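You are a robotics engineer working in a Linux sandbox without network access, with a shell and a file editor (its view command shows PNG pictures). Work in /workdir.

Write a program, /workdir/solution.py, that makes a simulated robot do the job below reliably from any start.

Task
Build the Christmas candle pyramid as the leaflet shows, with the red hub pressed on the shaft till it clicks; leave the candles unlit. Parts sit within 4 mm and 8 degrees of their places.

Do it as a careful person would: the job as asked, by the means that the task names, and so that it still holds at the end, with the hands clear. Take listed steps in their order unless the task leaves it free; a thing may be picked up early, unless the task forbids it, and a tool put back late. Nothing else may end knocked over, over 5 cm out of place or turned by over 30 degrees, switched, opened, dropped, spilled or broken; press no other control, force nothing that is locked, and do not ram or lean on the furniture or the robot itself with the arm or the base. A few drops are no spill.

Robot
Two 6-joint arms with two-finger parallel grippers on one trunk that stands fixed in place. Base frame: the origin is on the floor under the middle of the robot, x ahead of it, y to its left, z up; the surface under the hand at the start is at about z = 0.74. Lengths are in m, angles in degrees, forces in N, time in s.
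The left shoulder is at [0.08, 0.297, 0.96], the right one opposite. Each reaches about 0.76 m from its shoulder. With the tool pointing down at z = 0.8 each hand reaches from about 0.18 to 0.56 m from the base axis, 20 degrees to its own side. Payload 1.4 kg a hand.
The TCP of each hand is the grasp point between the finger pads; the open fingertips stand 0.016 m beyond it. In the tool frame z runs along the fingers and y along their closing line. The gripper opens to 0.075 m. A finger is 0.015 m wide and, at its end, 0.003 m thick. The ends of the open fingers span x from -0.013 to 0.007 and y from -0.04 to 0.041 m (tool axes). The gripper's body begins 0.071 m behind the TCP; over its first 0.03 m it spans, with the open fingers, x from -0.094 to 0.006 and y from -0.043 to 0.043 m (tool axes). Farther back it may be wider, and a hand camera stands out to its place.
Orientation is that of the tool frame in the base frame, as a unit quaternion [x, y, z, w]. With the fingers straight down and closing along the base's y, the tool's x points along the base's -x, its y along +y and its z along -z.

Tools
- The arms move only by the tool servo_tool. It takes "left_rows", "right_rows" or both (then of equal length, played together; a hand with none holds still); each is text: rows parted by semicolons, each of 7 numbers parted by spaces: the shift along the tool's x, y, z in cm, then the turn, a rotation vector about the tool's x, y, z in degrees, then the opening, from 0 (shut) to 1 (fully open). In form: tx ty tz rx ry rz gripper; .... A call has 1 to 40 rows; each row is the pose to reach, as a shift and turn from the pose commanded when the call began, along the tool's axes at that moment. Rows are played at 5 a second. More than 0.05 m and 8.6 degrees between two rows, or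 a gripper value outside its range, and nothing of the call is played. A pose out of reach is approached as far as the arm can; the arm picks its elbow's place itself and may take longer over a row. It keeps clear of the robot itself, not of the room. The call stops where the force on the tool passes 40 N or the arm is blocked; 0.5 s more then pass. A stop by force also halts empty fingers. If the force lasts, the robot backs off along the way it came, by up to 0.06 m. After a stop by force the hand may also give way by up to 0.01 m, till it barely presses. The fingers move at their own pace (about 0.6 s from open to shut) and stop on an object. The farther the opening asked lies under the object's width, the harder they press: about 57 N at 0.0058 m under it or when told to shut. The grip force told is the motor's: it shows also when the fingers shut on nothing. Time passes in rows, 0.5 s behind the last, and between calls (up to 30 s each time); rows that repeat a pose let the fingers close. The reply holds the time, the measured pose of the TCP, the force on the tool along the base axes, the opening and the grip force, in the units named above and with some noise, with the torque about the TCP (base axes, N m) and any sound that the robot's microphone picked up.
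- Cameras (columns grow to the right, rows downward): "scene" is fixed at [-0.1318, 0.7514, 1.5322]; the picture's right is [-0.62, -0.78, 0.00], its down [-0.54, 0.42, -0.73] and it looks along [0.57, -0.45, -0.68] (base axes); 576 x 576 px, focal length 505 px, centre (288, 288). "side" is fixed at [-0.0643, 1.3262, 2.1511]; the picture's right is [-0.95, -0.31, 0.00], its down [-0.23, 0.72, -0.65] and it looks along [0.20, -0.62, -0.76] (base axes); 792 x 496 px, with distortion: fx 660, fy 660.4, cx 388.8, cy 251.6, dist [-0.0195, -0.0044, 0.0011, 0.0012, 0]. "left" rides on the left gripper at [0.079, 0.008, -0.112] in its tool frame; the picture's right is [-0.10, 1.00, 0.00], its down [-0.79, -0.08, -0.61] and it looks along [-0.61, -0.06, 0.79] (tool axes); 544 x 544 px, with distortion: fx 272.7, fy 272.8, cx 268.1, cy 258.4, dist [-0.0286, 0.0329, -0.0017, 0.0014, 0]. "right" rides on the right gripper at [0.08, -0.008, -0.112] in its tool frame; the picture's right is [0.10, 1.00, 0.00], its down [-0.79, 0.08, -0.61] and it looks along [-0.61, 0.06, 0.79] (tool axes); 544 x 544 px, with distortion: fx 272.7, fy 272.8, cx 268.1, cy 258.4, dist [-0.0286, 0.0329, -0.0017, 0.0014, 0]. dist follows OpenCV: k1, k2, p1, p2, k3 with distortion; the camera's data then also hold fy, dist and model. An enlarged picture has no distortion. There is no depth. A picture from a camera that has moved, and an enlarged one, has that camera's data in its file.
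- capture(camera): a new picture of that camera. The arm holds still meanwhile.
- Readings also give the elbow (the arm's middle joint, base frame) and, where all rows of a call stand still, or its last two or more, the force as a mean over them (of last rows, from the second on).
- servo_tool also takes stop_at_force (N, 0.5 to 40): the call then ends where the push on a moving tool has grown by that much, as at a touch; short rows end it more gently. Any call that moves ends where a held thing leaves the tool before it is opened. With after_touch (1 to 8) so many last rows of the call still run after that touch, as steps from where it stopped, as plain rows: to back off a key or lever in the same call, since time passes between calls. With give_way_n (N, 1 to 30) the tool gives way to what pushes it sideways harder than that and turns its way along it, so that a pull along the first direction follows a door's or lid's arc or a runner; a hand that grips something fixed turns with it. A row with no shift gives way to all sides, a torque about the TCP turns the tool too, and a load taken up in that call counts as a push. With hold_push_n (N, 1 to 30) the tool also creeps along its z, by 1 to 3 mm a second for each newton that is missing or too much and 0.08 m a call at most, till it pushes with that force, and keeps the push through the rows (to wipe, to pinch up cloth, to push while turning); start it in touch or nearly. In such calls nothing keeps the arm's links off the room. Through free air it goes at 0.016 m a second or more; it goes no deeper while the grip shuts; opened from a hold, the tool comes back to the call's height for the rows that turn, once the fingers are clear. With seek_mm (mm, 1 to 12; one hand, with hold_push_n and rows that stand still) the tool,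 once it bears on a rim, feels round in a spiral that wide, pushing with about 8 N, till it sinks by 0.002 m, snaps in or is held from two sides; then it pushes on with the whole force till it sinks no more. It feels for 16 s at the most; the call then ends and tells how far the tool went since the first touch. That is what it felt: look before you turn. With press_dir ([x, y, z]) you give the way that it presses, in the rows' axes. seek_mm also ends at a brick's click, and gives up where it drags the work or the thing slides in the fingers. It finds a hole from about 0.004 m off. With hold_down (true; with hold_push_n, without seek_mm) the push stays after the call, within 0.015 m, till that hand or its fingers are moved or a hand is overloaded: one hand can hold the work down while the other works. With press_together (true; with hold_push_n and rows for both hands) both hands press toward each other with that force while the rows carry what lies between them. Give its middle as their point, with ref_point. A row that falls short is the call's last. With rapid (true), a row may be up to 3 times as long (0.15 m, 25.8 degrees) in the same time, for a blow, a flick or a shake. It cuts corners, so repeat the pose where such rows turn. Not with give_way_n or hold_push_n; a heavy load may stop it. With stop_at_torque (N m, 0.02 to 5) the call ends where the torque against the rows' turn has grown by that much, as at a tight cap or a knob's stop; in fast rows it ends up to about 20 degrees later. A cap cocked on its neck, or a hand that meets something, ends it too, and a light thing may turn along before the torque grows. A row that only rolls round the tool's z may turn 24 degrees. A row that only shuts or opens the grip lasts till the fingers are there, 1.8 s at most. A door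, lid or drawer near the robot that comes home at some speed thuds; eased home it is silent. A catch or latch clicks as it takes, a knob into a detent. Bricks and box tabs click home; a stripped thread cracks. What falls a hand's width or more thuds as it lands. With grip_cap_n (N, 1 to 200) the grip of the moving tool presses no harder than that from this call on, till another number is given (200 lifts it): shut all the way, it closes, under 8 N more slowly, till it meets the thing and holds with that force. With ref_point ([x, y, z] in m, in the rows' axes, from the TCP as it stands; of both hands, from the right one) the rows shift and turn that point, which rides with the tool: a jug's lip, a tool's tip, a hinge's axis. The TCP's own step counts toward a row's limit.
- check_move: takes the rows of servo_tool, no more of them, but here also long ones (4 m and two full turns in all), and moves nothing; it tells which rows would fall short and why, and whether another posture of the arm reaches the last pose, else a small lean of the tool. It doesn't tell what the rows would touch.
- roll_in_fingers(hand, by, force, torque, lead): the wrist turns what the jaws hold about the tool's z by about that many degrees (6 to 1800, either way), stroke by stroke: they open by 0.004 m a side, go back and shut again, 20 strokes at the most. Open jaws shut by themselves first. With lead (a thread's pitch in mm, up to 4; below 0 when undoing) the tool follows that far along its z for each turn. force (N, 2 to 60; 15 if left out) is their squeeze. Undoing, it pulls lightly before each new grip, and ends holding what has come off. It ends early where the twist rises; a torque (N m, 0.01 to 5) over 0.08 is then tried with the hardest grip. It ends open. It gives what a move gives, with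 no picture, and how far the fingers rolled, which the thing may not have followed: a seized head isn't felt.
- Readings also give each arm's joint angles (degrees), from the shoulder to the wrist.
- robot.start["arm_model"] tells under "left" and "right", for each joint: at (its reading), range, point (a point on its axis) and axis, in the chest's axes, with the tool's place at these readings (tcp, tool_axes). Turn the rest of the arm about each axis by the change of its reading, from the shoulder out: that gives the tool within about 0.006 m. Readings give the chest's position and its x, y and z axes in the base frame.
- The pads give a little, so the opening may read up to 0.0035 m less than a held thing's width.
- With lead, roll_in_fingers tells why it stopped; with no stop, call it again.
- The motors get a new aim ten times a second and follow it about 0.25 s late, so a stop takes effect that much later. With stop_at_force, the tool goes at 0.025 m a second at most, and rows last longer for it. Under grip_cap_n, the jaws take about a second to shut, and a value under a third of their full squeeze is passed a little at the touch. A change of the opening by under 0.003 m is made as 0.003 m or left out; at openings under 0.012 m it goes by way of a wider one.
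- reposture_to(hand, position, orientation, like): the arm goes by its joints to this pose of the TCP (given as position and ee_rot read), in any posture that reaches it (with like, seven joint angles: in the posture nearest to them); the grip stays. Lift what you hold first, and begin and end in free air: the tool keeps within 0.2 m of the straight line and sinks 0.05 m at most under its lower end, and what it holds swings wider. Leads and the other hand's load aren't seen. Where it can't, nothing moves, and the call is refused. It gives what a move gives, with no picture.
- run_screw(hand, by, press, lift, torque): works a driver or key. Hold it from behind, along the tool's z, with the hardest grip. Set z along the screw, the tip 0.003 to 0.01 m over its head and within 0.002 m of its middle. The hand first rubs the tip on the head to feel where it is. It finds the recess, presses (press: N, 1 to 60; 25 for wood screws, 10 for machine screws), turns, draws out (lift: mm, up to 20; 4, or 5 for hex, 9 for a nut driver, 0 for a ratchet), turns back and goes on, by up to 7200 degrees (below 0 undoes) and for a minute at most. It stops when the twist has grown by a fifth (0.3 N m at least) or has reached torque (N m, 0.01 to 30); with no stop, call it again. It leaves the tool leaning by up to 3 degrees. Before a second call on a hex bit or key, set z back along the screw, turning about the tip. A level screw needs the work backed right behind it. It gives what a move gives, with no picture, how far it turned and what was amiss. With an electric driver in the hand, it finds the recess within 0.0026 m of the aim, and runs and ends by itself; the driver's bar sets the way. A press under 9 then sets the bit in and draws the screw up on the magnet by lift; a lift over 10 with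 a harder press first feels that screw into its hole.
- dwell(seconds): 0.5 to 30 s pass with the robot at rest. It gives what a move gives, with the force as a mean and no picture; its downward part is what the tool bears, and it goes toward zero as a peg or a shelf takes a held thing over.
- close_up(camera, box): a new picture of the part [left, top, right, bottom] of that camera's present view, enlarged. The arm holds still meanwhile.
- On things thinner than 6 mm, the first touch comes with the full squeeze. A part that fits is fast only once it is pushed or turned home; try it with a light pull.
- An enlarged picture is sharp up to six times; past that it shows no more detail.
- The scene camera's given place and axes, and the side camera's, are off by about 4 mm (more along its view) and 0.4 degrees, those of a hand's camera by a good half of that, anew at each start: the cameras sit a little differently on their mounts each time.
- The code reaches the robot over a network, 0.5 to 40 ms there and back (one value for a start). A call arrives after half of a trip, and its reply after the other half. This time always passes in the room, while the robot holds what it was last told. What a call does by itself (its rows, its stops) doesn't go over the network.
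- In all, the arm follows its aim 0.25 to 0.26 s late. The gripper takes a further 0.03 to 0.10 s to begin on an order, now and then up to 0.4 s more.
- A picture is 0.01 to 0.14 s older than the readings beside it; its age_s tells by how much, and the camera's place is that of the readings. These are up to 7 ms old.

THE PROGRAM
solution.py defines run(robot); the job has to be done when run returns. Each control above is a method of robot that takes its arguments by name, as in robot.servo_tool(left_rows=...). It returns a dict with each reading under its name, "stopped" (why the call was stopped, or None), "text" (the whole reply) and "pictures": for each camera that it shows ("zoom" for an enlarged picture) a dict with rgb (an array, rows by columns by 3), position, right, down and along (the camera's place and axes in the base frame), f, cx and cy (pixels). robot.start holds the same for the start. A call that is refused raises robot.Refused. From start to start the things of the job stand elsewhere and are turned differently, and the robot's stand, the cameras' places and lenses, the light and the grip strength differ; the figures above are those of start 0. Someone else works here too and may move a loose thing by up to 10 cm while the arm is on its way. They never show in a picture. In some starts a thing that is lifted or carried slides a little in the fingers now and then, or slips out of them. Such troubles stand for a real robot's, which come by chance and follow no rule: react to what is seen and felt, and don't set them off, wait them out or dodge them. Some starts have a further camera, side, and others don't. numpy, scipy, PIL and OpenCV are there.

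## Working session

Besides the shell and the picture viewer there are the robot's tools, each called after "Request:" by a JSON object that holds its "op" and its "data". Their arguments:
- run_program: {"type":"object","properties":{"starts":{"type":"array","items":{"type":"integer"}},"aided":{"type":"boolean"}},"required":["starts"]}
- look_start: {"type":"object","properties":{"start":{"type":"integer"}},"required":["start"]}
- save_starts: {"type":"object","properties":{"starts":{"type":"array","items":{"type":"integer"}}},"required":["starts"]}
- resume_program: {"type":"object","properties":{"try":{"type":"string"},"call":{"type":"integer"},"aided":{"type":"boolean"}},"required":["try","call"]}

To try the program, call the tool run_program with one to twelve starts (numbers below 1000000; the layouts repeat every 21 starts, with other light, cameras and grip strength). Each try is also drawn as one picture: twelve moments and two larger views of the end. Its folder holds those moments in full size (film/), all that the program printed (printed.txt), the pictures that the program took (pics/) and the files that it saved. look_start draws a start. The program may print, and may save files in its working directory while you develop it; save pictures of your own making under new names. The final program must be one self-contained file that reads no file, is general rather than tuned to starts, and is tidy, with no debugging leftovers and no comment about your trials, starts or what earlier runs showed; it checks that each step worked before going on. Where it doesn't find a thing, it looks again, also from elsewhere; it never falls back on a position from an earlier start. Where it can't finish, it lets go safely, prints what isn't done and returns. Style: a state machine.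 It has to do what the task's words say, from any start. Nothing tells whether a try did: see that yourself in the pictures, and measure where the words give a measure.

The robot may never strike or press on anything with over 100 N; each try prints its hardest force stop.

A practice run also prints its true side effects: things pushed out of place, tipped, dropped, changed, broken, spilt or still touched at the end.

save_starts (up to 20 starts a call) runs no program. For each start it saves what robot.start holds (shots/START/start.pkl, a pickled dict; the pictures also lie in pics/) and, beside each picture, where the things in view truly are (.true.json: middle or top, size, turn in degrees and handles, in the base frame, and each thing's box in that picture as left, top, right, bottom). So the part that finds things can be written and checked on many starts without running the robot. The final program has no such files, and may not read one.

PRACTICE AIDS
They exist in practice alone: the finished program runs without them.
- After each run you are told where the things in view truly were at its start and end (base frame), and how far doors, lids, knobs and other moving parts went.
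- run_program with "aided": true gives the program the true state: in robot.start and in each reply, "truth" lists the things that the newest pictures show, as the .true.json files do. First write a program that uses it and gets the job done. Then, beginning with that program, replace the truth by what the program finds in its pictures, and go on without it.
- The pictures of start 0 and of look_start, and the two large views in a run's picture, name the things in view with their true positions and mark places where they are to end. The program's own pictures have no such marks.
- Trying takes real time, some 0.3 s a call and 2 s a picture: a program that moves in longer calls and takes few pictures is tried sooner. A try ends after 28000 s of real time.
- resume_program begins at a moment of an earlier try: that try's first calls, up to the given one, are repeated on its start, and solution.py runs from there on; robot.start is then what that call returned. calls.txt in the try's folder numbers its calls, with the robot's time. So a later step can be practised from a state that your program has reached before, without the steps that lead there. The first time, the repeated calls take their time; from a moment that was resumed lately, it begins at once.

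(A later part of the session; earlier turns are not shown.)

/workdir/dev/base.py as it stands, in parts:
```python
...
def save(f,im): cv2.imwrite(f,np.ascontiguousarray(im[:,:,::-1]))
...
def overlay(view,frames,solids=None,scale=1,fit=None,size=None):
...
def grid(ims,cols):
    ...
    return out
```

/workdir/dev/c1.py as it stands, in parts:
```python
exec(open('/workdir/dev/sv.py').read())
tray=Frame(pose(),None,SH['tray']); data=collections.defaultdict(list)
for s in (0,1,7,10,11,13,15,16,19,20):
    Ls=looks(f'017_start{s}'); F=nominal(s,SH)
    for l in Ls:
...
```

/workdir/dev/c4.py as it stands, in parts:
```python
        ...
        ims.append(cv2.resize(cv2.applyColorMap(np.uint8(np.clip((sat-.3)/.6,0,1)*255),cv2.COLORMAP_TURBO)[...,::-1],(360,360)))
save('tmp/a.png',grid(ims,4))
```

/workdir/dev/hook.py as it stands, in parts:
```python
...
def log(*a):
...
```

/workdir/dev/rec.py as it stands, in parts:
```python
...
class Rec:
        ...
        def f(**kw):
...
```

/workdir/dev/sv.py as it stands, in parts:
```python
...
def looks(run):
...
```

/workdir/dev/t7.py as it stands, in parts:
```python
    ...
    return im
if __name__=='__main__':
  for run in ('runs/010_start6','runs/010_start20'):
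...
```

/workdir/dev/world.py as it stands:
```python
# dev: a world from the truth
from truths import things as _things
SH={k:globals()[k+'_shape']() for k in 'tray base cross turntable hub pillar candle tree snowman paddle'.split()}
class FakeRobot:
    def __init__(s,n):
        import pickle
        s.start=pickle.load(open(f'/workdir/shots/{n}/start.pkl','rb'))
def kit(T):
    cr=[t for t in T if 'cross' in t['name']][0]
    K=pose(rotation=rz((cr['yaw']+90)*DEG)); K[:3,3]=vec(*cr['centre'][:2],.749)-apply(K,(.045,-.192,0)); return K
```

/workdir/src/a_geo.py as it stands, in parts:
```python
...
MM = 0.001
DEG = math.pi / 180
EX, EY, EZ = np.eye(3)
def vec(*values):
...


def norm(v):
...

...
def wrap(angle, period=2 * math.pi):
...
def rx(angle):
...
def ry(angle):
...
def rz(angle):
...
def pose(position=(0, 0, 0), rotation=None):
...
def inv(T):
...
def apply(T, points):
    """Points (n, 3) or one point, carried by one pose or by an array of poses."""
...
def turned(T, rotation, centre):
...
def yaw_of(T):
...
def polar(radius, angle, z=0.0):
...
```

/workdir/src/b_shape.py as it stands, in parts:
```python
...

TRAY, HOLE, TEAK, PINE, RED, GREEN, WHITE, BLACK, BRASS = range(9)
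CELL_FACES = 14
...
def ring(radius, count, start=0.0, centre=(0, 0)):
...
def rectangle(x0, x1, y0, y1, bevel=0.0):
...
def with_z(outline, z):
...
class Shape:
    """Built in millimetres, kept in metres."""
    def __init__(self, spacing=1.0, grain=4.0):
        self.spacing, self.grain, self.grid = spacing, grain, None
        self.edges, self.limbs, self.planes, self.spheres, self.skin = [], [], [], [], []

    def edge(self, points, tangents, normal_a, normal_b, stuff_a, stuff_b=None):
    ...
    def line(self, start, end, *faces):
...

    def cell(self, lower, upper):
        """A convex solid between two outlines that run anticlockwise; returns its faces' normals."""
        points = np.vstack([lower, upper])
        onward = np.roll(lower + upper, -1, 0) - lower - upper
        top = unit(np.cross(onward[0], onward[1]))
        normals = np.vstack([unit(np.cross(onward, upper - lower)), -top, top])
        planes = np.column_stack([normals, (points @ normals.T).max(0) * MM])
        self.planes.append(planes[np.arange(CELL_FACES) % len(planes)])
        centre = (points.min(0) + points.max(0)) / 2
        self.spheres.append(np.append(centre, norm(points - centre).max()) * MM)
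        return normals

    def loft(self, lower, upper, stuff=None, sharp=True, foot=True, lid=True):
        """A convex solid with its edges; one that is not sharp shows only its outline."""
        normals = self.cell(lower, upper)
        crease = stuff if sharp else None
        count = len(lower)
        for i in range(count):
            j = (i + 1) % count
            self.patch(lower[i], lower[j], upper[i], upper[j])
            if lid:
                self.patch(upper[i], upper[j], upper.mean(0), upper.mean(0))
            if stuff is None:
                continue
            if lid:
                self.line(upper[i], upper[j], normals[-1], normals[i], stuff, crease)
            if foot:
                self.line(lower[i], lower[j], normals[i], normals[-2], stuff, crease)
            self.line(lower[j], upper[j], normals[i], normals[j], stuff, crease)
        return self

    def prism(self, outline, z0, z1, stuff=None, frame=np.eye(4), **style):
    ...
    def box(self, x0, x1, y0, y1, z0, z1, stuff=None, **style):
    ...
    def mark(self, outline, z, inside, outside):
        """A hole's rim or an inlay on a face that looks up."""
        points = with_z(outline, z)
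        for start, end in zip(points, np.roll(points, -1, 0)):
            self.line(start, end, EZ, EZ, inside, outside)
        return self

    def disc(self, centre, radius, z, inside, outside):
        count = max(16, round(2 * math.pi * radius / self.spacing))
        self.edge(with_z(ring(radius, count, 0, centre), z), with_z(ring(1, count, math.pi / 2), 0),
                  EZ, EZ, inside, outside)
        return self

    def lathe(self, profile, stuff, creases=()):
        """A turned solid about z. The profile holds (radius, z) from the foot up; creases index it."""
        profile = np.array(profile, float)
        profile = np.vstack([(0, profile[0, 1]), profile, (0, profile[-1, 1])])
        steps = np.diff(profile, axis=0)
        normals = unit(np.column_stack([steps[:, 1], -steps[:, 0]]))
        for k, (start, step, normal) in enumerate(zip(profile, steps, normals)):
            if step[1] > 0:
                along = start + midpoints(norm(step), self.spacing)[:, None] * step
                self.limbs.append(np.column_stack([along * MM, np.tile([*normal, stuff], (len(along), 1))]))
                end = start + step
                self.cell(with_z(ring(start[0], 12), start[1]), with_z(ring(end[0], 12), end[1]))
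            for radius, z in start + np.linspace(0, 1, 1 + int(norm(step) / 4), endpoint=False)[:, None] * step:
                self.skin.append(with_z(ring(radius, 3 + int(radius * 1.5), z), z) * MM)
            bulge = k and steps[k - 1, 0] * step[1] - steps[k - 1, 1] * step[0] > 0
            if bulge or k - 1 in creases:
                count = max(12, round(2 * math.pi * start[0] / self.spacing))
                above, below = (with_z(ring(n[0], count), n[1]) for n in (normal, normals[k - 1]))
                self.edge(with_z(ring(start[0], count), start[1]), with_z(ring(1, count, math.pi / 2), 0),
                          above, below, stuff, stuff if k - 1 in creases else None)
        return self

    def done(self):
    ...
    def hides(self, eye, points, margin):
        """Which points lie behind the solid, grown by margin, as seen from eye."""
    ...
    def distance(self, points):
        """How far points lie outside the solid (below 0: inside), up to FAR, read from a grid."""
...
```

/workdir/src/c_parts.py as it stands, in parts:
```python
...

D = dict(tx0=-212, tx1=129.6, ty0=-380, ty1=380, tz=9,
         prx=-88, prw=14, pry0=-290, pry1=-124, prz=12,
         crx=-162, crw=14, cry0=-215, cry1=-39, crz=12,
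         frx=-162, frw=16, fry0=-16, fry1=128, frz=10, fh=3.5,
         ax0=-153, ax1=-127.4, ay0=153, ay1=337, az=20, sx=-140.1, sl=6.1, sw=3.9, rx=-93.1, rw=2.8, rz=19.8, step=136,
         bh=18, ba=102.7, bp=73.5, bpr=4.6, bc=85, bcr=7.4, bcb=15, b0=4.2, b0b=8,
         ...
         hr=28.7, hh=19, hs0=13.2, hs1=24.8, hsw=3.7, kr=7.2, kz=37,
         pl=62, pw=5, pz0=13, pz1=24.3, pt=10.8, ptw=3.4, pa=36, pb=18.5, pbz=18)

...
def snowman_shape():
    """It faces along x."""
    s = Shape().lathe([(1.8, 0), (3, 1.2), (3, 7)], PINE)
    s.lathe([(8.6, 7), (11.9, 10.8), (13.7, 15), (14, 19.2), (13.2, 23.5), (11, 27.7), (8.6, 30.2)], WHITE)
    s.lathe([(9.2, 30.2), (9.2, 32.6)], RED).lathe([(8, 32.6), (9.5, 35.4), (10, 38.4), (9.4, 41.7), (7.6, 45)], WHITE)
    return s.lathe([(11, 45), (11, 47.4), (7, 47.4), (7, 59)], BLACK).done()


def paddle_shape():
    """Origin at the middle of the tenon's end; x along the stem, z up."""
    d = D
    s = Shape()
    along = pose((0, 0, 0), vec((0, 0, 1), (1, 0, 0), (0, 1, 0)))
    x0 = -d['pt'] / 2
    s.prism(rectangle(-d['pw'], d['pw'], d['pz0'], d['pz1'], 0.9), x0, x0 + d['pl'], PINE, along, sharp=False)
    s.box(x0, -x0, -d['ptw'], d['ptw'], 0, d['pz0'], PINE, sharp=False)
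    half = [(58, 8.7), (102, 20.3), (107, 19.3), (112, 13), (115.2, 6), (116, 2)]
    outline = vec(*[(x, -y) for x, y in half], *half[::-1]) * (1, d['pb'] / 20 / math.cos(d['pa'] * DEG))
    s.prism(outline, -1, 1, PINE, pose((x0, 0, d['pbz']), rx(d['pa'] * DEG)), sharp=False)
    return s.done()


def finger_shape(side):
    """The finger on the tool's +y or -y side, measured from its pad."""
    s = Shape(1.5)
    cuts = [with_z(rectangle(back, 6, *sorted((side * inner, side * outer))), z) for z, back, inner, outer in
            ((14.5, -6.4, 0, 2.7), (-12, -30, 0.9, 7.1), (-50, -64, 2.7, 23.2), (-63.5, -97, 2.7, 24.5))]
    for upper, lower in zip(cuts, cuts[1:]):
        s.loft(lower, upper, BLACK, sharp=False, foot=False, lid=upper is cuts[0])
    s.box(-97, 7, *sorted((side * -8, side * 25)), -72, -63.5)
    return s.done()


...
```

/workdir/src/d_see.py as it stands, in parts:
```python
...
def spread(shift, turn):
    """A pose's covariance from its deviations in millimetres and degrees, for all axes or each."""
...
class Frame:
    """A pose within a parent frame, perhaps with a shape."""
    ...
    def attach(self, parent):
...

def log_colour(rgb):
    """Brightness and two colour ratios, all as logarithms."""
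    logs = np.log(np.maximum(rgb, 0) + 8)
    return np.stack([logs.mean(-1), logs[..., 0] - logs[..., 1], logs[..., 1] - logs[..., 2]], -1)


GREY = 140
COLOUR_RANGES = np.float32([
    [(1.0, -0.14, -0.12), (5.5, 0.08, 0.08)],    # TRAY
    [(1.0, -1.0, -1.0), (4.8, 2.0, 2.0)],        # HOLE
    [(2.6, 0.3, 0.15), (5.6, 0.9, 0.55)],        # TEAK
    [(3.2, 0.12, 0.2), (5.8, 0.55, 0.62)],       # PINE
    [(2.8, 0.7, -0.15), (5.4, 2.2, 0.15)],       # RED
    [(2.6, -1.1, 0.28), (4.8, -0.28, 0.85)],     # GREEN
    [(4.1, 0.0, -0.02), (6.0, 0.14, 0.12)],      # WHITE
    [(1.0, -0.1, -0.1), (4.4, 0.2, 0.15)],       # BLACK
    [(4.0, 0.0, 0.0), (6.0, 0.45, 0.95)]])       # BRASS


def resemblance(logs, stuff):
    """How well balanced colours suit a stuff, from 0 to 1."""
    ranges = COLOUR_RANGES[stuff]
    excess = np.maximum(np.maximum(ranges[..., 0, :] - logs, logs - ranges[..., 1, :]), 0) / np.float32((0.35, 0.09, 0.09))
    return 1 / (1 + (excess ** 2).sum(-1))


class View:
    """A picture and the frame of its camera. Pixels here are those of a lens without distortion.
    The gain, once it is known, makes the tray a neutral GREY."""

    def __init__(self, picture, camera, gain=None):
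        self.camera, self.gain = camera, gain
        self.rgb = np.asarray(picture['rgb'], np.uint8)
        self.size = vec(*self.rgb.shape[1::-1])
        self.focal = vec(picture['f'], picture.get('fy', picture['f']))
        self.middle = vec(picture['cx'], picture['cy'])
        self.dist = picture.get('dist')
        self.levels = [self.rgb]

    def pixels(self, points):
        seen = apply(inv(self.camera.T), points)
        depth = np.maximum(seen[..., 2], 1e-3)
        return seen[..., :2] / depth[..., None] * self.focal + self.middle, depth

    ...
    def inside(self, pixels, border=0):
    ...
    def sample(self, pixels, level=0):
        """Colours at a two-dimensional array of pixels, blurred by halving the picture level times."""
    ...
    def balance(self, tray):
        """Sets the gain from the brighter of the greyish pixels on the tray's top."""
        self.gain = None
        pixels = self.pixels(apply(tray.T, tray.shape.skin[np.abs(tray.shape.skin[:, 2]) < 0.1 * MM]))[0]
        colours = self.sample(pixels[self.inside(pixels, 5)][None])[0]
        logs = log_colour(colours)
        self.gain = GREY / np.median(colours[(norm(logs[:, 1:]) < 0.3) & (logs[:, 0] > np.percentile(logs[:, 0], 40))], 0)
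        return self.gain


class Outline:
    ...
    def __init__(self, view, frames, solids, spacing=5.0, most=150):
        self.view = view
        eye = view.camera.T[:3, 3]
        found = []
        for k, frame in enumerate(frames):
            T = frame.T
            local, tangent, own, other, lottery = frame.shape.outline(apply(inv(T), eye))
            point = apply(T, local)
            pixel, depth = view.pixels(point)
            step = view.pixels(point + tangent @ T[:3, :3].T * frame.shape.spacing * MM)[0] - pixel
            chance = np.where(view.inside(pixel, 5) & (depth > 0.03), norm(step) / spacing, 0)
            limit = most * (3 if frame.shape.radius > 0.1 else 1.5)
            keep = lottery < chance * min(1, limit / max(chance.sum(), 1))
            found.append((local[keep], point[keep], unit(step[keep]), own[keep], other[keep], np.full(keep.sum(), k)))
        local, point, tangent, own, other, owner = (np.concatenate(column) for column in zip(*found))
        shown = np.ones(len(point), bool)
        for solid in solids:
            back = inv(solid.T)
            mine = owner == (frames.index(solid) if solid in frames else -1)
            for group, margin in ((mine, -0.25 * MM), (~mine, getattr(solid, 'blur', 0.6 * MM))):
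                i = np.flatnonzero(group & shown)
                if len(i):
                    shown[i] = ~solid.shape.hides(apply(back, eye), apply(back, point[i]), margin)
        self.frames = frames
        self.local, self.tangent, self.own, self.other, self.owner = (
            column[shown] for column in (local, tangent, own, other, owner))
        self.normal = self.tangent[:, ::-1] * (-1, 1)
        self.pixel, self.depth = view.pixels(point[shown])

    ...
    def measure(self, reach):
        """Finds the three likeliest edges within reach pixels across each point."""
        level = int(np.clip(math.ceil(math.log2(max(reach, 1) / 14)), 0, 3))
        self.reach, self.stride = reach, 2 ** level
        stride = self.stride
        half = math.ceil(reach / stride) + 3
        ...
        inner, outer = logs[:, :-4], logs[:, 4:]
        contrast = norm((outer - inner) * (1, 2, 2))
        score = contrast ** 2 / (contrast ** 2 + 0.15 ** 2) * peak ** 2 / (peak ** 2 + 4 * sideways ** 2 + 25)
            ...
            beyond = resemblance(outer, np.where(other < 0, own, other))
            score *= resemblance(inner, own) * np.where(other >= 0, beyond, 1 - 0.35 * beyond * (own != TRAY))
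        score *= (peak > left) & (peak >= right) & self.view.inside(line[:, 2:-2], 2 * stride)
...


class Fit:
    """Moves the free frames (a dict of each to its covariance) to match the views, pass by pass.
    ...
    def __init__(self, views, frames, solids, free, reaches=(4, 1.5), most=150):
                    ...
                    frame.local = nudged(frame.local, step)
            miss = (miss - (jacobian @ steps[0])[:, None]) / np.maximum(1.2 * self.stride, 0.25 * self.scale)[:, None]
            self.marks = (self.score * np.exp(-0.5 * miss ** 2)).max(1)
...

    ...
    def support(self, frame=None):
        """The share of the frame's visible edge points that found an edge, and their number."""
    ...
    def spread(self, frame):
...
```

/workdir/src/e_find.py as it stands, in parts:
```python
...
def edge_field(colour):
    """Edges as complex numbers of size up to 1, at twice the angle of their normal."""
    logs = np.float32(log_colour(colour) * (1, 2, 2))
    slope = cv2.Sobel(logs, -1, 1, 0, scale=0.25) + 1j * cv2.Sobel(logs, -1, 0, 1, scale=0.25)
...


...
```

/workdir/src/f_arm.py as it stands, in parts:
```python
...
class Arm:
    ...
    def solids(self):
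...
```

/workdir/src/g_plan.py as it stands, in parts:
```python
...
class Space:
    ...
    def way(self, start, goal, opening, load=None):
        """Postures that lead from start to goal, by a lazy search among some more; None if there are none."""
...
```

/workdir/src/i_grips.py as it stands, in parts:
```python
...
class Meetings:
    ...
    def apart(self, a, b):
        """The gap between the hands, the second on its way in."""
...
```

```bash
cd /workdir; export OMP_NUM_THREADS=1 OPENBLAS_NUM_THREADS=1; python3 - <<'E'
s=open('src/b_shape.py').read()
s=s.replace("TRAY, HOLE, TEAK, PINE, RED, GREEN, WHITE, BLACK, BRASS = range(9)","TEAK, PINE, RED, GREEN, WHITE, BLACK, TRAY, HOLE, BRASS, ORANGE = range(10)")
s=s.replace("""        self.edges, self.limbs, self.planes, self.spheres, self.skin = [], [], [], [], []
""","""        self.edges, self.limbs, self.skin, self.spots = [], [], [], []
        self.planes, self.spheres, self.stuffs = [], [], []
""")
s=s.replace("def cell(self, lower, upper):","def cell(self, lower, upper, stuff):")
s=s.replace("""        self.spheres.append(np.append(centre, norm(points - centre).max()) * MM)
""","""        self.spheres.append(np.append(centre, norm(points - centre).max()) * MM)
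        self.stuffs.append(stuff)
""")
s=s.replace("normals = self.cell(lower, upper)","normals = self.cell(lower, upper, stuff)")
s=s.replace("with_z(ring(end[0], 12), end[1]))","with_z(ring(end[0], 12), end[1]), stuff)")
s=s.replace("""            self.line(start, end, EZ, EZ, inside, outside)
        return self
""","""            self.line(start, end, EZ, EZ, inside, outside)
        return self.spot(points.mean(0), inside)
""")
s=s.replace("""                  EZ, EZ, inside, outside)
        return self

    def lathe""","""                  EZ, EZ, inside, outside)
        return self.spot(vec(*centre, z), inside) if inside == HOLE else self

    def spot(self, point, stuff):
        \"\"\"A small patch of colour that tells which way the shape is turned.\"\"\"
        self.spots.append((point * MM, stuff))
        return self

    def lathe""")
open('src/b_shape.py','w').write(s)
s=open('src/c_parts.py').read()
s=s.replace("""    return s.lathe([(11, 45)""","""    for radius, angle, z in ((14.6, 0, 19), (13.5, 0, 24.5), (10, 21, 42), (10, -21, 42)):
        s.spot(polar(radius, angle * DEG, z), HOLE)
    for radius in (11, 12, 13, 14):
        s.spot(vec(radius, 0, 38.5), ORANGE)
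    return s.lathe([(11, 45)""")
open('src/c_parts.py','w').write(s)
s=open('src/d_see.py').read()
a=s.index('def log_colour'); b=s.index('class View')
s=s[:a]+'''def log_colour(rgb):
    """Brightness, warmth (red over blue) and hue (purple over green), all as logarithms."""
    return np.log(rgb + np.float32(8)) @ np.float32([(1 / 3, 1, 1), (1 / 3, 0, -2), (1 / 3, -1, 1)])


GREY = 140
CONTRAST = np.float32((1, 1.4, 1.4))
COLOUR_RANGES = np.float32([
    [(2.8, 0.4, 0.04), (5.5, 1.3, 0.42)],        # TEAK
    [(3.4, 0.3, -0.22), (5.6, 1.08, 0.0)],       # PINE
    [(2.8, 0.75, 0.75), (5.2, 2.2, 2.2)],        # RED
    [(2.6, -0.25, -1.6), (4.7, 0.15, -0.7)],     # GREEN
    [(4.2, 0.04, -0.05), (6.0, 0.18, 0.05)],     # WHITE
    [(1.0, 0.0, -0.1), (4.5, 0.2, 0.12)],        # BLACK
    [(1.0, -0.25, -0.12), (5.5, 0.04, 0.06)],    # TRAY
    [(1.0, -1.0, -1.0), (3.9, 2.2, 2.2)],        # HOLE
    [(4.0, 0.0, -0.65), (6.0, 1.3, 0.05)],       # BRASS
    [(3.5, 0.8, -0.25), (5.4, 2.0, 0.35)]])      # ORANGE


def resemblance(logs, stuff, softness=(0.4, 0.14, 0.1)):
    """How well balanced colours suit a stuff, from 0 to 1."""
    ranges = COLOUR_RANGES[stuff]
    excess = np.maximum(np.maximum(ranges[..., 0, :] - logs, logs - ranges[..., 1, :]), 0)
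    return 1 / (1 + excess ** 2 @ np.float32(softness) ** -2)


'''+s[b:]
s=s.replace("contrast = norm((outer - inner) * (1, 2, 2))","contrast = norm((outer - inner) * CONTRAST)")
s=s.replace("(norm(logs[:, 1:]) < 0.3)","(norm(logs[:, 1:]) < 0.4)")
s=s.replace("score *= resemblance(inner, own) * np.where","score *= np.where(own == HOLE, 1, resemblance(inner, own)) * np.where")
s=s.replace('''    def __init__(self, picture, camera, gain=None):
        self.camera, self.gain = camera, gain
''','''    def __init__(self, picture, camera, gain=None):
        self.camera, self.gain, self.blinds = camera, gain, []
''')
s=s.replace('''    def pixels(self, points):''','''    def keep(self, blinds):
        """Fixes the camera where it is now, with the solids that are in its way and may move on."""
        self.camera, self.blinds = Frame(self.camera.T), [Frame(solid.T, None, solid.shape) for solid in blinds]
        return self

    def shows(self, points, solids=()):
        shown = self.inside(self.pixels(points)[0], 5)
        for solid in [*self.blinds, *solids]:
            back, margin = inv(solid.T), 2 * MM if solid in self.blinds else -0.2 * MM
            shown[shown] = ~solid.shape.hides(apply(back, self.camera.T[:3, 3]), apply(back, points[shown]), margin)
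        return shown

    def pixels(self, points):''')
s=s.replace("        for solid in solids:\n            back = inv(solid.T)\n            mine","        for solid in [*solids, *view.blinds]:\n            back = inv(solid.T)\n            mine")
open('src/d_see.py','w').write(s)
s=open('src/e_find.py').read()
s=s.replace("logs = np.float32(log_colour(colour) * (1, 2, 2))","logs = log_colour(colour) * CONTRAST")
s+='''

class Evidence:
    """How far some views agree that each of the parts' stuffs fills each cell of a box."""
    STEP = 4 * MM

    def __init__(self, views, low, high):
        axes = [np.arange(a, b, self.STEP, dtype=np.float32) for a, b in zip(low, high)]
        self.low, self.size = np.float32(low), [len(axis) for axis in axes]
        self.cells = np.stack(np.meshgrid(*axes, indexing='ij'), -1).reshape(-1, 3)
        total = np.zeros((len(self.cells), BLACK + 2), np.float32)
        for view in views:
            pixels, depth = view.pixels(self.cells)
            seen = np.flatnonzero(view.inside(pixels, 2) & (depth > 0.05))
            column, row = (pixels[seen] / 2).astype(int).T
            rays = self.cells[seen] - view.camera.T[:3, 3]
            total[seen] += self.maps(view)[row, column] * np.float32(rays[:, 2] ** 2 / (rays ** 2).sum(1) ** 2)[:, None]
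        self.shares = (total[:, :-1] / (total[:, -1:] + 1)).T.copy()

    @staticmethod
    def maps(view):
        """At half the picture's size: a map for each stuff, and one of where the hand isn't in the way."""
        pixels = np.stack(np.meshgrid(*(np.arange(1, n + 1, 2.0) for n in view.size)), -1)
        logs = log_colour(view.sample(pixels, 1))
        maps = [resemblance(logs, stuff, (0.2, 0.025, 0.03)) for stuff in range(BLACK + 1)]
        maps[PINE] *= np.clip((logs[..., 1] + 0.22 * (logs[..., 0] - 5)) / 0.7, 0, 1) ** 2
        coarse = pixels[2::4, 2::4]
        shown = view.shows(view.camera.T[:3, 3] + view.rays(coarse.reshape(-1, 2)) * 0.25).reshape(coarse.shape[:2])
        shown = cv2.resize(np.float32(shown), pixels.shape[1::-1])
        return np.stack(maps + [np.ones_like(shown)], -1) * shown[..., None]

    def at(self, points, stuff):
        index = ((points - self.low) / self.STEP + 0.5).astype(np.int32)
        return self.shares[stuff, np.ravel_multi_index(np.moveaxis(index, -1, 0), self.size, mode='clip')]

    def guesses(self, shape, rolls, rng):
        """Likely poses of a shape, the best first. It stands (roll 0) or lies, rolled about its x by one of rolls."""
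        points, stuff, weight = probes(shape, rng)

        def poses(rows):
            axes = rz(rows[:, 3]) @ ry(rows[:, 4]) @ rx(rows[:, 5])
            return pose(rows[:, :3] - axes @ shape.centre, axes)

        count = 16000
        pick = rng.choice(np.flatnonzero((weight > 0) & (stuff == np.bincount(stuff).argmax())), count)
        chance = np.float64(self.shares[stuff[pick[0]]]) ** 4 + 1e-12
        rows = np.zeros((count, 6))
        rows[:, 3], rows[:, 5] = rng.uniform(0, 2 * math.pi, count), rng.choice(rolls, count)
        rows[:, :3] = self.cells[rng.choice(len(chance), count, p=chance / chance.sum())]
        rows[:, :3] -= (poses(rows)[:, :3, :3] @ (points[pick] - shape.centre)[..., None])[..., 0]
        for width in (1, 0.8, 0.6, 0.4, 0.3, 0.2, 0.15):
            score = self.at(apply(np.float32(poses(rows)), points), stuff) @ weight
            order = np.argsort(-score)
            bins = np.round(rows[order] / (0.04, 0.04, 1, math.pi / 2, 9, math.pi / 3)) % (99, 99, 1, 4, 1, 6)
            best = order[np.sort(np.unique(bins, axis=0, return_index=True)[1])[:int(100 + 250 * width)]]
            found, lying = list(zip(score[best], poses(rows[best]))), rows[best, 5:] != 0
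            steps = rng.normal(0, width, (24, len(best), 6)) * vec(6 * MM, 6 * MM, 6 * MM, 0.25, 0.15, 0.25)
            steps[..., 4:] *= lying
            steps[0] = 0
            rows = (rows[best] + steps).reshape(-1, 6)
        return found


def probes(shape, rng, count=50):
    """Points in the shape and just around it, the stuff there or nearby, and weights that tell the two apart."""
    points = shape.skin[rng.integers(len(shape.skin), size=1500)] + rng.normal(0, 4 * MM, (1500, 3))
    points = points[points[:, 2] < 125 * MM]
    depth = (np.einsum('cfd,pd->pcf', shape.planes[..., :3], points) - shape.planes[..., 3]).max(2)
    inner, outer = (np.flatnonzero(where)[:count] for where in (depth.min(1) < 0, depth.min(1) > 4.5 * MM))
    chosen = np.concatenate([inner, outer])
    weight = np.concatenate([np.full(len(inner), 1 / len(inner)), np.full(len(outer), -0.8 / len(outer))])
    return np.float32(points[chosen]), np.array(shape.stuffs)[depth.argmin(1)[chosen]], weight


def best_views(views, frame, count):
    """The sharpest views of a frame, no two from the same place."""
    points, chosen = apply(frame.T, frame.shape.corners[::3]), {}
    sharpness = [view.shows(points).mean() ** 2 * view.focal[0] / np.median(norm(points - view.camera.T[:3, 3])) for view in views]
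    for k in np.argsort(sharpness)[::-1]:
        if sharpness[k] > 0 and len(chosen) < count:
            chosen.setdefault(views[k].camera.T.tobytes(), views[k])
    return list(chosen.values())


def orient(frame, views, solids):
    """Turns a frame about its z till its spots match the views. Returns how clearly they do."""
    spins = wrap(np.arange(180) * 2 * DEG)
    spots, stuff = (np.array(column) for column in zip(*frame.shape.spots))
    points = apply(frame.T @ pose(rotation=rz(spins)), spots)
    score = np.zeros(len(spins))
    for view in views:
        shown = view.shows(points.reshape(-1, 3), solids).reshape(points.shape[:2])
        match = resemblance(log_colour(view.sample(view.pixels(points)[0])), stuff, (0.3, 0.1, 0.1))
        score += ((match - 0.3) * shown).sum(1)
    score = (score + np.roll(score, 1) + np.roll(score, -1)) / 3
    frame.local = frame.local @ pose(rotation=rz(spins[np.argmax(score - 0.02 * np.abs(spins))]))
    return score.max()
'''
open('src/e_find.py','w').write(s)
E
cat > dev/c5.py <<'E'
exec(open('/workdir/dev/sv.py').read())
def kept(run):
    return [v.keep(l.solids) for l in looks(run) for v in l.views]
ROLLS=dict(base=[0],cross=[0],turntable=[0],hub=[0],pillar=[0,0,math.pi/2],candle=[0,0,math.pi/2],tree=[0,1.8],snowman=[0,1.6],paddle=np.arange(.1,6.3,.3))
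COUNT=dict(base=1,cross=1,turntable=1,hub=1,pillar=4,candle=4,tree=2,snowman=1,paddle=6)
if __name__=='__main__':
    s=int(sys.argv[1]); V=kept(f'017_start{s}'); t=time.time(); E=Evidence([v for v in V if v.dist],vec(-.33,-.41,-.016),vec(.14,.48,.13)); print(time.time()-t)
    rng=np.random.default_rng(0)
    for k in COUNT:
        t=time.time(); G=E.guesses(SH[k],ROLLS[k],rng); out=[]
        for sc,T in G:
            c=apply(T,SH[k].centre)
            if all(norm(c-o[1])>.025 for o in out): out.append((sc,c))
        print(k,'%.1fs'%(time.time()-t),' '.join('%.2f(%d,%d,%d)'%(sc,*c*1000) for sc,c in out[:COUNT[k]+3]))
    S=E.shares.reshape(6,*E.size)
    save('tmp/a.png',grid([cv2.resize(np.uint8(np.repeat(S[k,:,:,z,None],3,2)*255)[::-1,::-1],None,fx=2,fy=2) for k,z in((0,8),(1,5),(1,9),(2,10),(3,10),(4,9),(5,15),(1,20))],3))
E
rm -f tmp/a.png; python3 dev/c5.py 10
```

```text
Traceback (most recent call last):
  File "/workdir/dev/c5.py", line 7, in <module>
    s=int(sys.argv[1]); V=kept(f'017_start{s}'); t=time.time(); E=Evidence([v for v in V if v.dist],vec(-.33,-.41,-.016),vec(.14,.48,.13)); print(time.time()-t)
                                                                                            ^^^^^^
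ValueError: The truth value of an array with more than one element is ambiguous. Use a.any() or a.all()
```

View /workdir/tmp/a.png

```text
The path /workdir/tmp/a.png does not exist. Please provide a valid path.
```

```bash
cd /workdir; export OMP_NUM_THREADS=1 OPENBLAS_NUM_THREADS=1; sed -i 's/if v.dist\]/if v.dist is not None]/' dev/c5.py; python3 dev/c5.py 10
```

```text
1.5175130367279053
base 0.3s 0.40(1,-3,7) 0.37(23,27,21) 0.37(62,-99,-9) 0.36(-26,-25,0)
cross 0.3s 0.61(46,-195,10) 0.46(-35,82,11) 0.45(53,-19,20) 0.44(42,67,15)
turntable 0.2s 0.51(-378,-332,178) 0.46(-101,-452,178) 0.46(-344,-340,177) 0.44(167,-211,62)
hub 0.2s 0.63(-142,-337,20) 0.47(-139,-340,-9) 0.32(-180,-332,88) 0.28(-161,-153,45)
pillar 0.2s 0.70(-88,-231,73) 0.67(-89,-278,95) 0.67(-87,-140,137) 0.67(-88,-276,129) 0.66(-85,-138,185) 0.66(-86,-184,164) 0.66(-89,-274,163)
candle 0.2s 0.70(-161,-149,46) 0.69(-162,-101,48) 0.69(-161,-198,47) 0.68(-162,-53,42) 0.56(-130,-318,16) 0.55(-161,-348,-27) 0.53(-157,-354,0)
tree 0.2s 0.73(-219,-3,23) 0.65(-89,123,9) 0.40(-101,120,36) 0.38(-220,-20,3) 0.33(-219,-20,-27)
snowman 0.2s 0.71(-257,-379,94) 0.66(-252,-377,136) 0.66(-267,-408,25) 0.66(-307,-364,152)
paddle 0.2s 0.51(103,177,4) 0.49(96,134,1) 0.48(80,324,9) 0.47(-236,258,9) 0.46(-84,321,22) 0.44(88,220,21) 0.44(98,343,-10) 0.43(-90,-186,39) 0.43(-212,319,6)
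```

View /workdir/tmp/a.png

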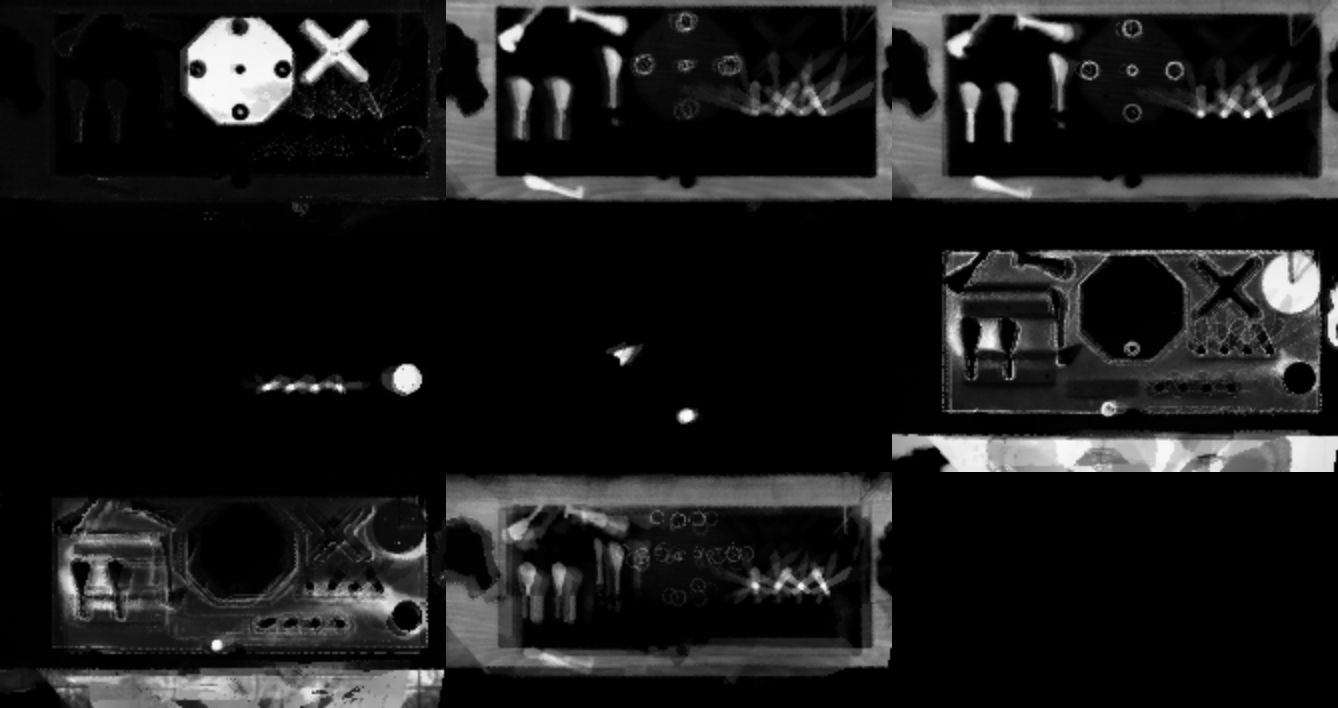

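```bash
cd /workdir; export OMP_NUM_THREADS=1 OPENBLAS_NUM_THREADS=1; python3 - <<'E'
s=open('src/e_find.py').read()
s=s.replace("""        chance = np.float64(self.shares[stuff[pick[0]]]) ** 4 + 1e-12
""","""        chance = np.float64(self.shares[stuff[pick[0]]]) ** 4 * (self.cells[:, 0] > TABLE_EDGE) + 1e-12
""")
s=s.replace("""            score = self.at(apply(np.float32(poses(rows)), points), stuff) @ weight
""","""            T = np.float32(poses(rows))
            lowest = (T[:, 2, :3] @ shape.corners.T).min(1) + T[:, 2, 3]
            adrift = np.maximum(np.abs(lowest - 5 * MM) - 16 * MM, 0) + np.maximum(TABLE_EDGE - rows[:, 0], 0)
            score = self.at(apply(T, points), stuff) @ weight - adrift / (30 * MM)
""")
s+='''

def overlap(a, b):
    return a.shape.distance(apply(inv(a.T) @ b.T, b.shape.skin[::3])).min() < -2.5 * MM or (
        a.shape is b.shape and norm(apply(a.T, a.shape.centre) - apply(b.T, b.shape.centre)) < 12 * MM)


def detect(kind, count, views, evidence, solids, rng):
    """Up to count frames with the kind's shape that the views bear out and that lie in none of the solids."""
    def refine(frame, sights, doubt, reaches):
        upright = frame.T[2, 2] > 0.999 and 0 in kind.rolls
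        centre = Frame(frame.T @ pose(frame.shape.centre))
        frame.attach(centre)
        chosen = best_views(views, frame, sights)
        fit = Fit(chosen, [frame], solids + [frame], {centre: spread(doubt, vec(0.05, 0.05, 2) * doubt if upright else 2 * doubt)}, reaches, 70)
        frame.attach(None)
        if frame.shape.spots:
            orient(frame, chosen, solids + [frame])
        share, points = fit.support(frame)
        return share * min(1, points / 120)

    tried, found = [], []
    for score, T in evidence.guesses(kind.shape, kind.rolls, rng):
        frame = Frame(T, None, kind.shape)
        if score > 0.2 and len(tried) < 6 + 12 * count and sum(overlap(frame, other) for _, other in tried) < kind.tries:
            tried.append((0, frame))
    tried = [(refine(frame, 3, 4, (8, 5, 2.5)), frame) for _, frame in tried]
    for share, frame in sorted(tried, key=lambda item: -item[0]):
        if share > 0.3 and len(found) < count and not any(overlap(frame, other) for other in found + solids[1:]):
            frame.share = refine(frame, 5, 2, (3, 1.5))
            if frame.share > 0.5:
                found.append(frame)
    return found
'''
open('src/e_find.py','w').write(s)
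s=open('src/c_parts.py').read()
s=s.replace("D = dict(","TABLE_EDGE = -265 * MM\nD = dict(")
open('src/c_parts.py','w').write(s)
E
cat > dev/c6.py <<'E'
exec(open('/workdir/dev/c5.py').read().split("if __name__")[0])
class K: pass
def find_all(run,V):
    E=Evidence([v for v in V if v.dist is not None],vec(-.33,-.41,-.016),vec(.14,.48,.13)); rng=np.random.default_rng(0); S=[Frame(pose(),None,SH['tray'])]
    for k in 'base candle pillar tree hub cross turntable snowman paddle'.split():
        kd=K(); kd.shape=SH[k]; kd.rolls=ROLLS[k]; kd.tries=8 if k=='paddle' else 3
        for f in detect(kd,COUNT[k],V,E,S,rng): f.name=k; S.append(f)
    return S[1:]
if __name__=='__main__':
  for s in map(int,sys.argv[1:]):
    run=f'017_start{s}'; V=kept(run); t=time.time(); F=find_all(run,V); T=_things(s); Kp=kit(T); line=[]
    for k in COUNT:
        fs=[f for f in F if f.name==k]; tr=[t for t in T if k[:4] in t['name']]; o=[]
        for f in fs:
            c=apply(f.T,f.shape.centre); tilt=math.acos(np.clip(f.T[2,2],-1,1))/DEG
            if tr:
                t_=min(tr,key=lambda t:norm(apply(inv(Kp),t['centre'])-c)); e=norm(apply(inv(Kp),t_['centre'])-c)*1000
                dy=wrap(yaw_of(Kp@f.T)-(t_['yaw']+90)*DEG)/DEG
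                o.append('%.2f'%f.share+('' if e<2.5 and abs(tilt-t_['tilt'])<3 else '[!%.0fmm t%d/%d]'%(e,tilt,t_['tilt']))+('y%d'%dy if k in('snowman','base','cross','turntable') else ''))
            else: o.append('%.2f'%f.share+('(%d,%d,%d y%d)'%(*f.T[:3,3]*1000,yaw_of(f.T)/DEG) if k=='hub' else ''))
        line.append(k[:4]+' '+' '.join(o)+(' MISSING' if len(fs)<COUNT[k] else ''))
    print(s,'%.0fs'%(time.time()-t),' | '.join(line)); pickle.dump([(f.name,f.T) for f in F],open(f'tmp/found{s}.pkl','wb'))
E
python3 dev/c6.py 10 20 0 & python3 dev/c6.py 15 19 16; wait
```

```text
15 13s base 0.92y-90 | cros 0.81y0 | turn 0.89y119 | hub 0.89(-75,-343,0 y30) | pill 0.73 0.74 0.66 MISSING | cand 0.73 0.72 0.73 0.72 | tree 0.68 0.56 | snow 0.57y176 | padd 0.84 0.87 0.79[!2mm t3/0] 0.85 0.66[!7mm t12/11] 0.53[!8mm t33/20]
19 13s base 0.84y0 | cros 0.82y90 | turn 0.92y119 | hub 0.86(-79,-352,0 y-81) | pill 0.83 0.64 0.68 0.66 | cand 0.90 0.84 0.71 0.55 | tree 0.67 0.63 | snow  MISSING | padd 0.77[!3mm t30/15] 0.76[!2mm t49/32] 0.69[!2mm t42/32] 0.70[!6mm t159/5] 0.68[!7mm t177/0] MISSING
16 14s base 0.89y-90 | cros 0.89y-89 | turn 0.92y-120 | hub 0.92(-115,-343,1 y-84) | pill 0.81 0.75 0.69 MISSING | cand 0.94 0.84 0.74 0.56 | tree 0.83 0.81 | snow 0.61y-175 | padd 0.74[!2mm t48/32] 0.76 0.74 MISSING
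10 14s base 0.92y0 | cros 0.68y89 | turn 0.87[!5mm t0/0]y-120 | hub 0.82(-143,-335,1 y-24) | pill 0.66[!4mm t0/0] 0.58 0.58[!4mm t0/0] 0.52[!4mm t0/0] | cand 0.64 0.58 0.68 0.57 | tree 0.90 0.65 | snow 0.68y-177 | padd 0.61[!3mm t7/0] 0.54[!15mm t176/0] 0.56[!5mm t135/36] MISSING
20 14s base 0.89y89 | cros 0.67y89 | turn 0.73y135 | hub 0.71(-139,-347,1 y-47) | pill 0.87 0.85 0.67 0.57 | cand 0.77 0.88 0.85 0.71 | tree 0.65 0.55 | snow 0.80y158 | padd  MISSING
0 14s base 0.87y-90 | cros 0.85y89 | turn 0.85y119 | hub 0.88(-112,-336,1 y24) | pill 0.75[!3mm t0/0] 0.61[!4mm t0/0] 0.61 0.55[!3mm t0/0] | cand 0.85 0.72 0.71 0.81 | tree 0.65 0.68 | snow  MISSING | padd 0.81[!1mm t4/0] 0.82[!2mm t32/36] 0.82[!2mm t4/0] 0.70[!5mm t173/0] 0.66[!6mm t5/0] MISSING
```

```bash
cd /workdir; export OMP_NUM_THREADS=1 OPENBLAS_NUM_THREADS=1; rm -f tmp/a.png; python3 - <<'E'
s=open('src/d_see.py').read()
s=s.replace("np.maximum(1.2 * self.stride, 0.25 * self.scale)[:, None]","np.maximum(1.2 * self.stride, reach / 4 * self.scale)[:, None]")
open('src/d_see.py','w').write(s)
s=open('src/e_find.py').read()
s=s.replace("refine(frame, 3, 4, (8, 5, 2.5))","refine(frame, 3, 4, (9, 6, 3))").replace("refine(frame, 5, 2, (3, 1.5))","refine(frame, 5, 2, (4, 3))")
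open('src/e_find.py','w').write(s)
E
cat > dev/c7.py <<'E'
exec(open('/workdir/dev/sv.py').read())
A={l.id:l for l in looks('019_start10')}; B={l.id:l for l in looks('019_start20')}
ims=[cv2.resize(l.views[1].rgb,(500,500),interpolation=cv2.INTER_AREA) for l in [A[i] for i in range(26,32)]+[B[i] for i in range(25,28)]]
save('tmp/a.png',grid(ims,3))
E
python3 dev/c7.py
```

```text
(no output)
```

View /workdir/tmp/a.png

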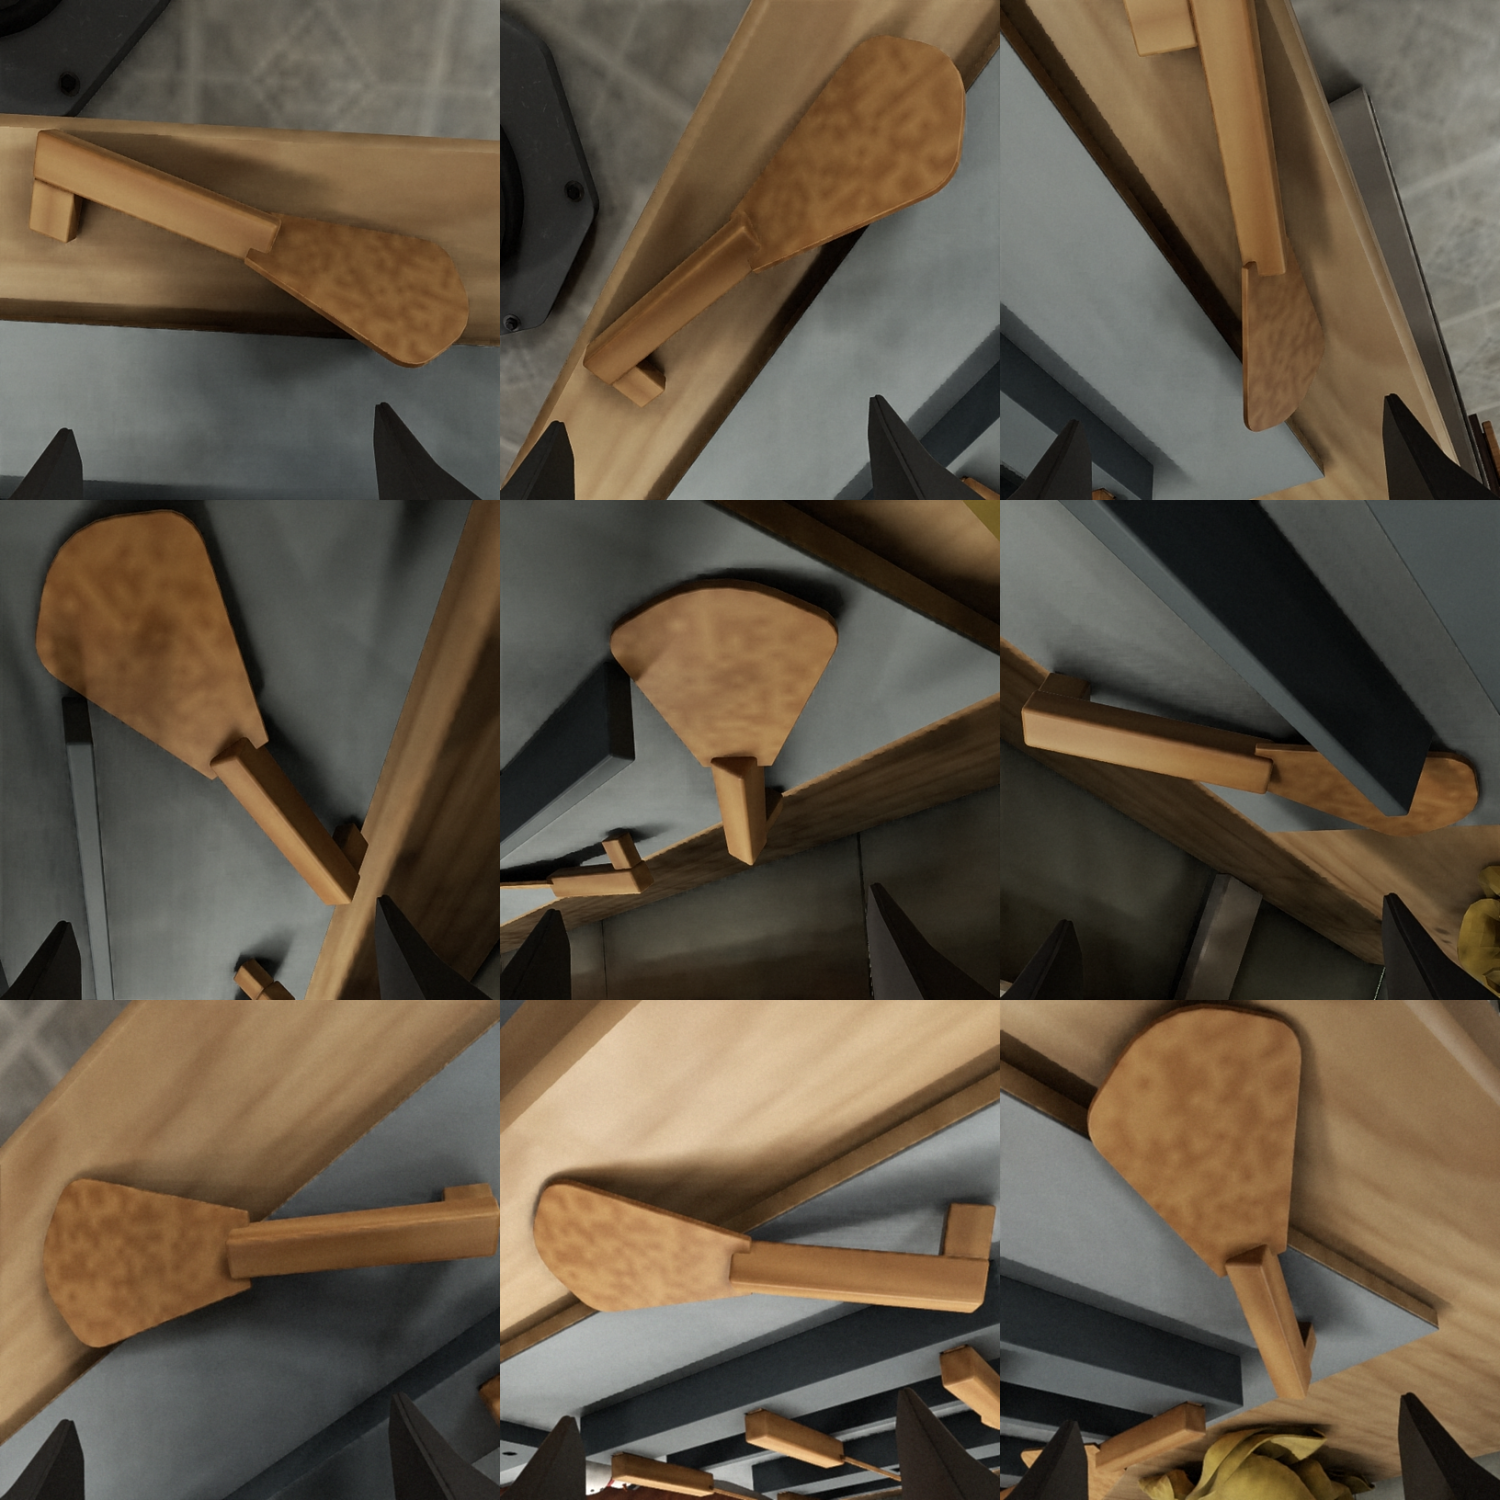

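```bash
cd /workdir; export OMP_NUM_THREADS=1 OPENBLAS_NUM_THREADS=1; rm -f tmp/a.png; python3 - <<'E'
s=open('src/c_parts.py').read()
a=s.index('def paddle_shape'); b=s.index('def finger_shape')
s=s[:a]+'''def paddle_shape():
    """Origin at the middle of the tenon's end; x along the stem, z up."""
    d = D
    s = Shape()
    along = pose((0, 0, 0), vec((0, 0, 1), (1, 0, 0), (0, 1, 0)))
    s.prism(rectangle(-d['pw'], d['pw'], d['pz0'], d['pz1'], 0.7), d['px0'], d['pl'], PINE, along, sharp=False)
    s.box(-d['pt'], d['pt'], -d['ptw'], d['ptw'], 0, d['pz0'], PINE, sharp=False)
    half = np.array(d['ph'], float)
    s.prism(np.vstack([half * (1, -1), half[::-1]]), -d['pk'], d['pk'], PINE, pose((0, 0, d['pbz']), rx(d['pa'] * DEG)), sharp=False)
    return s.done()


'''+s[b:]
s=s.replace("pl=62, pw=5, pz0=13, pz1=24.3, pt=10.8, ptw=3.4, pa=36, pb=18.5, pbz=18)","px0=-5.4, pl=56.6, pw=5, pz0=13, pz1=24.3, pt=5.4, ptw=3.4, pa=36, pbz=18.5, pk=1.2,\n         ph=[(52.6, 10), (96.6, 23), (100, 22.8), (103, 20.5), (107, 14), (110, 5)])")
open('src/c_parts.py','w').write(s)
E
cat > dev/c7.py <<'E'
exec(open('/workdir/dev/sv.py').read()); exec(open('/workdir/dev/dims.py').read())
A={l.id:l for l in looks('019_start10')}; B={l.id:l for l in looks('019_start20')}
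sets=[]; P=SH['paddle']
ledge=Frame(pose(),None,Shape().box(128,300,-450,450,55,105).done())
for s,Ls,n in((10,[A[i] for i in(26,27,28)],0),(10,[A[i] for i in(29,30,31)],1),(20,[B[i] for i in(25,26,27)],0)):
    T=_things(s); K=kit(T); t=[t for t in T if 'padd' in t['name'] and t['tilt']][n]; c=apply(inv(K),t['centre']); V=[l.views[1] for l in Ls]
    tray=Frame(pose(),None,SH['tray']); ex=[tray,ledge]+[x for l in Ls for x in l.solids[2:]][:0]; res=[]
    for flip in(0,math.pi):
      for roll in np.arange(0,360,30)*DEG:
        Rm=rz((t['yaw']+90)*DEG+flip)@rx(roll); ce=Frame(pose(c,Rm)); f=Frame(pose(-P.centre),ce,P)
        res.append((Fit(V,[f],ex+[f],{ce:spread(4,10)},(9,6,4,3)).support()[0],f))
    sh,f=max(res,key=lambda r:r[0]); f.attach(None); print(t['tilt'],t['yaw'],sh,sorted(round(r[0],2) for r in res)[-5:],math.acos(f.T[2,2])/DEG)
    free={f:spread(3,3)}; free.update({l.hand:spread(.7,.15) for l in Ls}); sets.append((V,{'paddle':f},free,ex))
sd=refine(sets,'px0 pl pw pz0 pz1 pt ptw pa pbz pk ph'.split(),dict(paddle=paddle_shape),reach=2.5,iters=3,sd=1.5)
sd=refine(sets,'px0 pl pw pz0 pz1 pt ptw pa pbz pk ph'.split(),dict(paddle=paddle_shape),reach=1.2,iters=3,sd=1.5)
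print({k:np.round(D[k],2).tolist() for k in 'px0 pl pw pz0 pz1 pt ptw pa pbz pk ph'.split()})
ims=[]
for V,F,free,ex in sets:
    fr=list(F.values()); fit=Fit(V,fr,fr+ex,free,(1.5,),400); ims+=[overlay(v,None,fit=fit,size=500) for v in V]
save('tmp/a.png',grid(ims,3)); print(np.ptp(paddle_shape().skin,axis=0)*1000)
E
python3 dev/c7.py
```

```text
82 -58.0 0.3078231292517007 [np.float64(0.29), np.float64(0.29), np.float64(0.3), np.float64(0.3), np.float64(0.31)] 119.36672425621849
9 -89.0 0.0 [0.0, 0.0, 0.0, 0.0, 0.0] 0.0
20 151.0 0.757679180887372 [np.float64(0.58), np.float64(0.65), np.float64(0.71), np.float64(0.75), np.float64(0.76)] 20.409774568823835
support [0.28 0.   0.75] step 0.57
support [0.29 0.   0.82] step 0.41
support [0.29 0.   0.87] step 0.33
support [0.24 0.   0.81] step 0.28
support [0.24 0.   0.83] step 0.17
support [0.24 0.   0.84] step 0.14
{'px0': -5.22, 'pl': 56.66, 'pw': 4.79, 'pz0': 13.23, 'pz1': 24.14, 'pt': 5.55, 'ptw': 1.99, 'pa': 35.98, 'pbz': 18.08, 'pk': 1.58, 'ph': [[52.71, 9.1], [96.36, 21.87], [99.8, 21.86], [102.93, 19.56], [106.68, 13.88], [110.95, 5.25]]}
[116.5   37.25  32.2 ]
```

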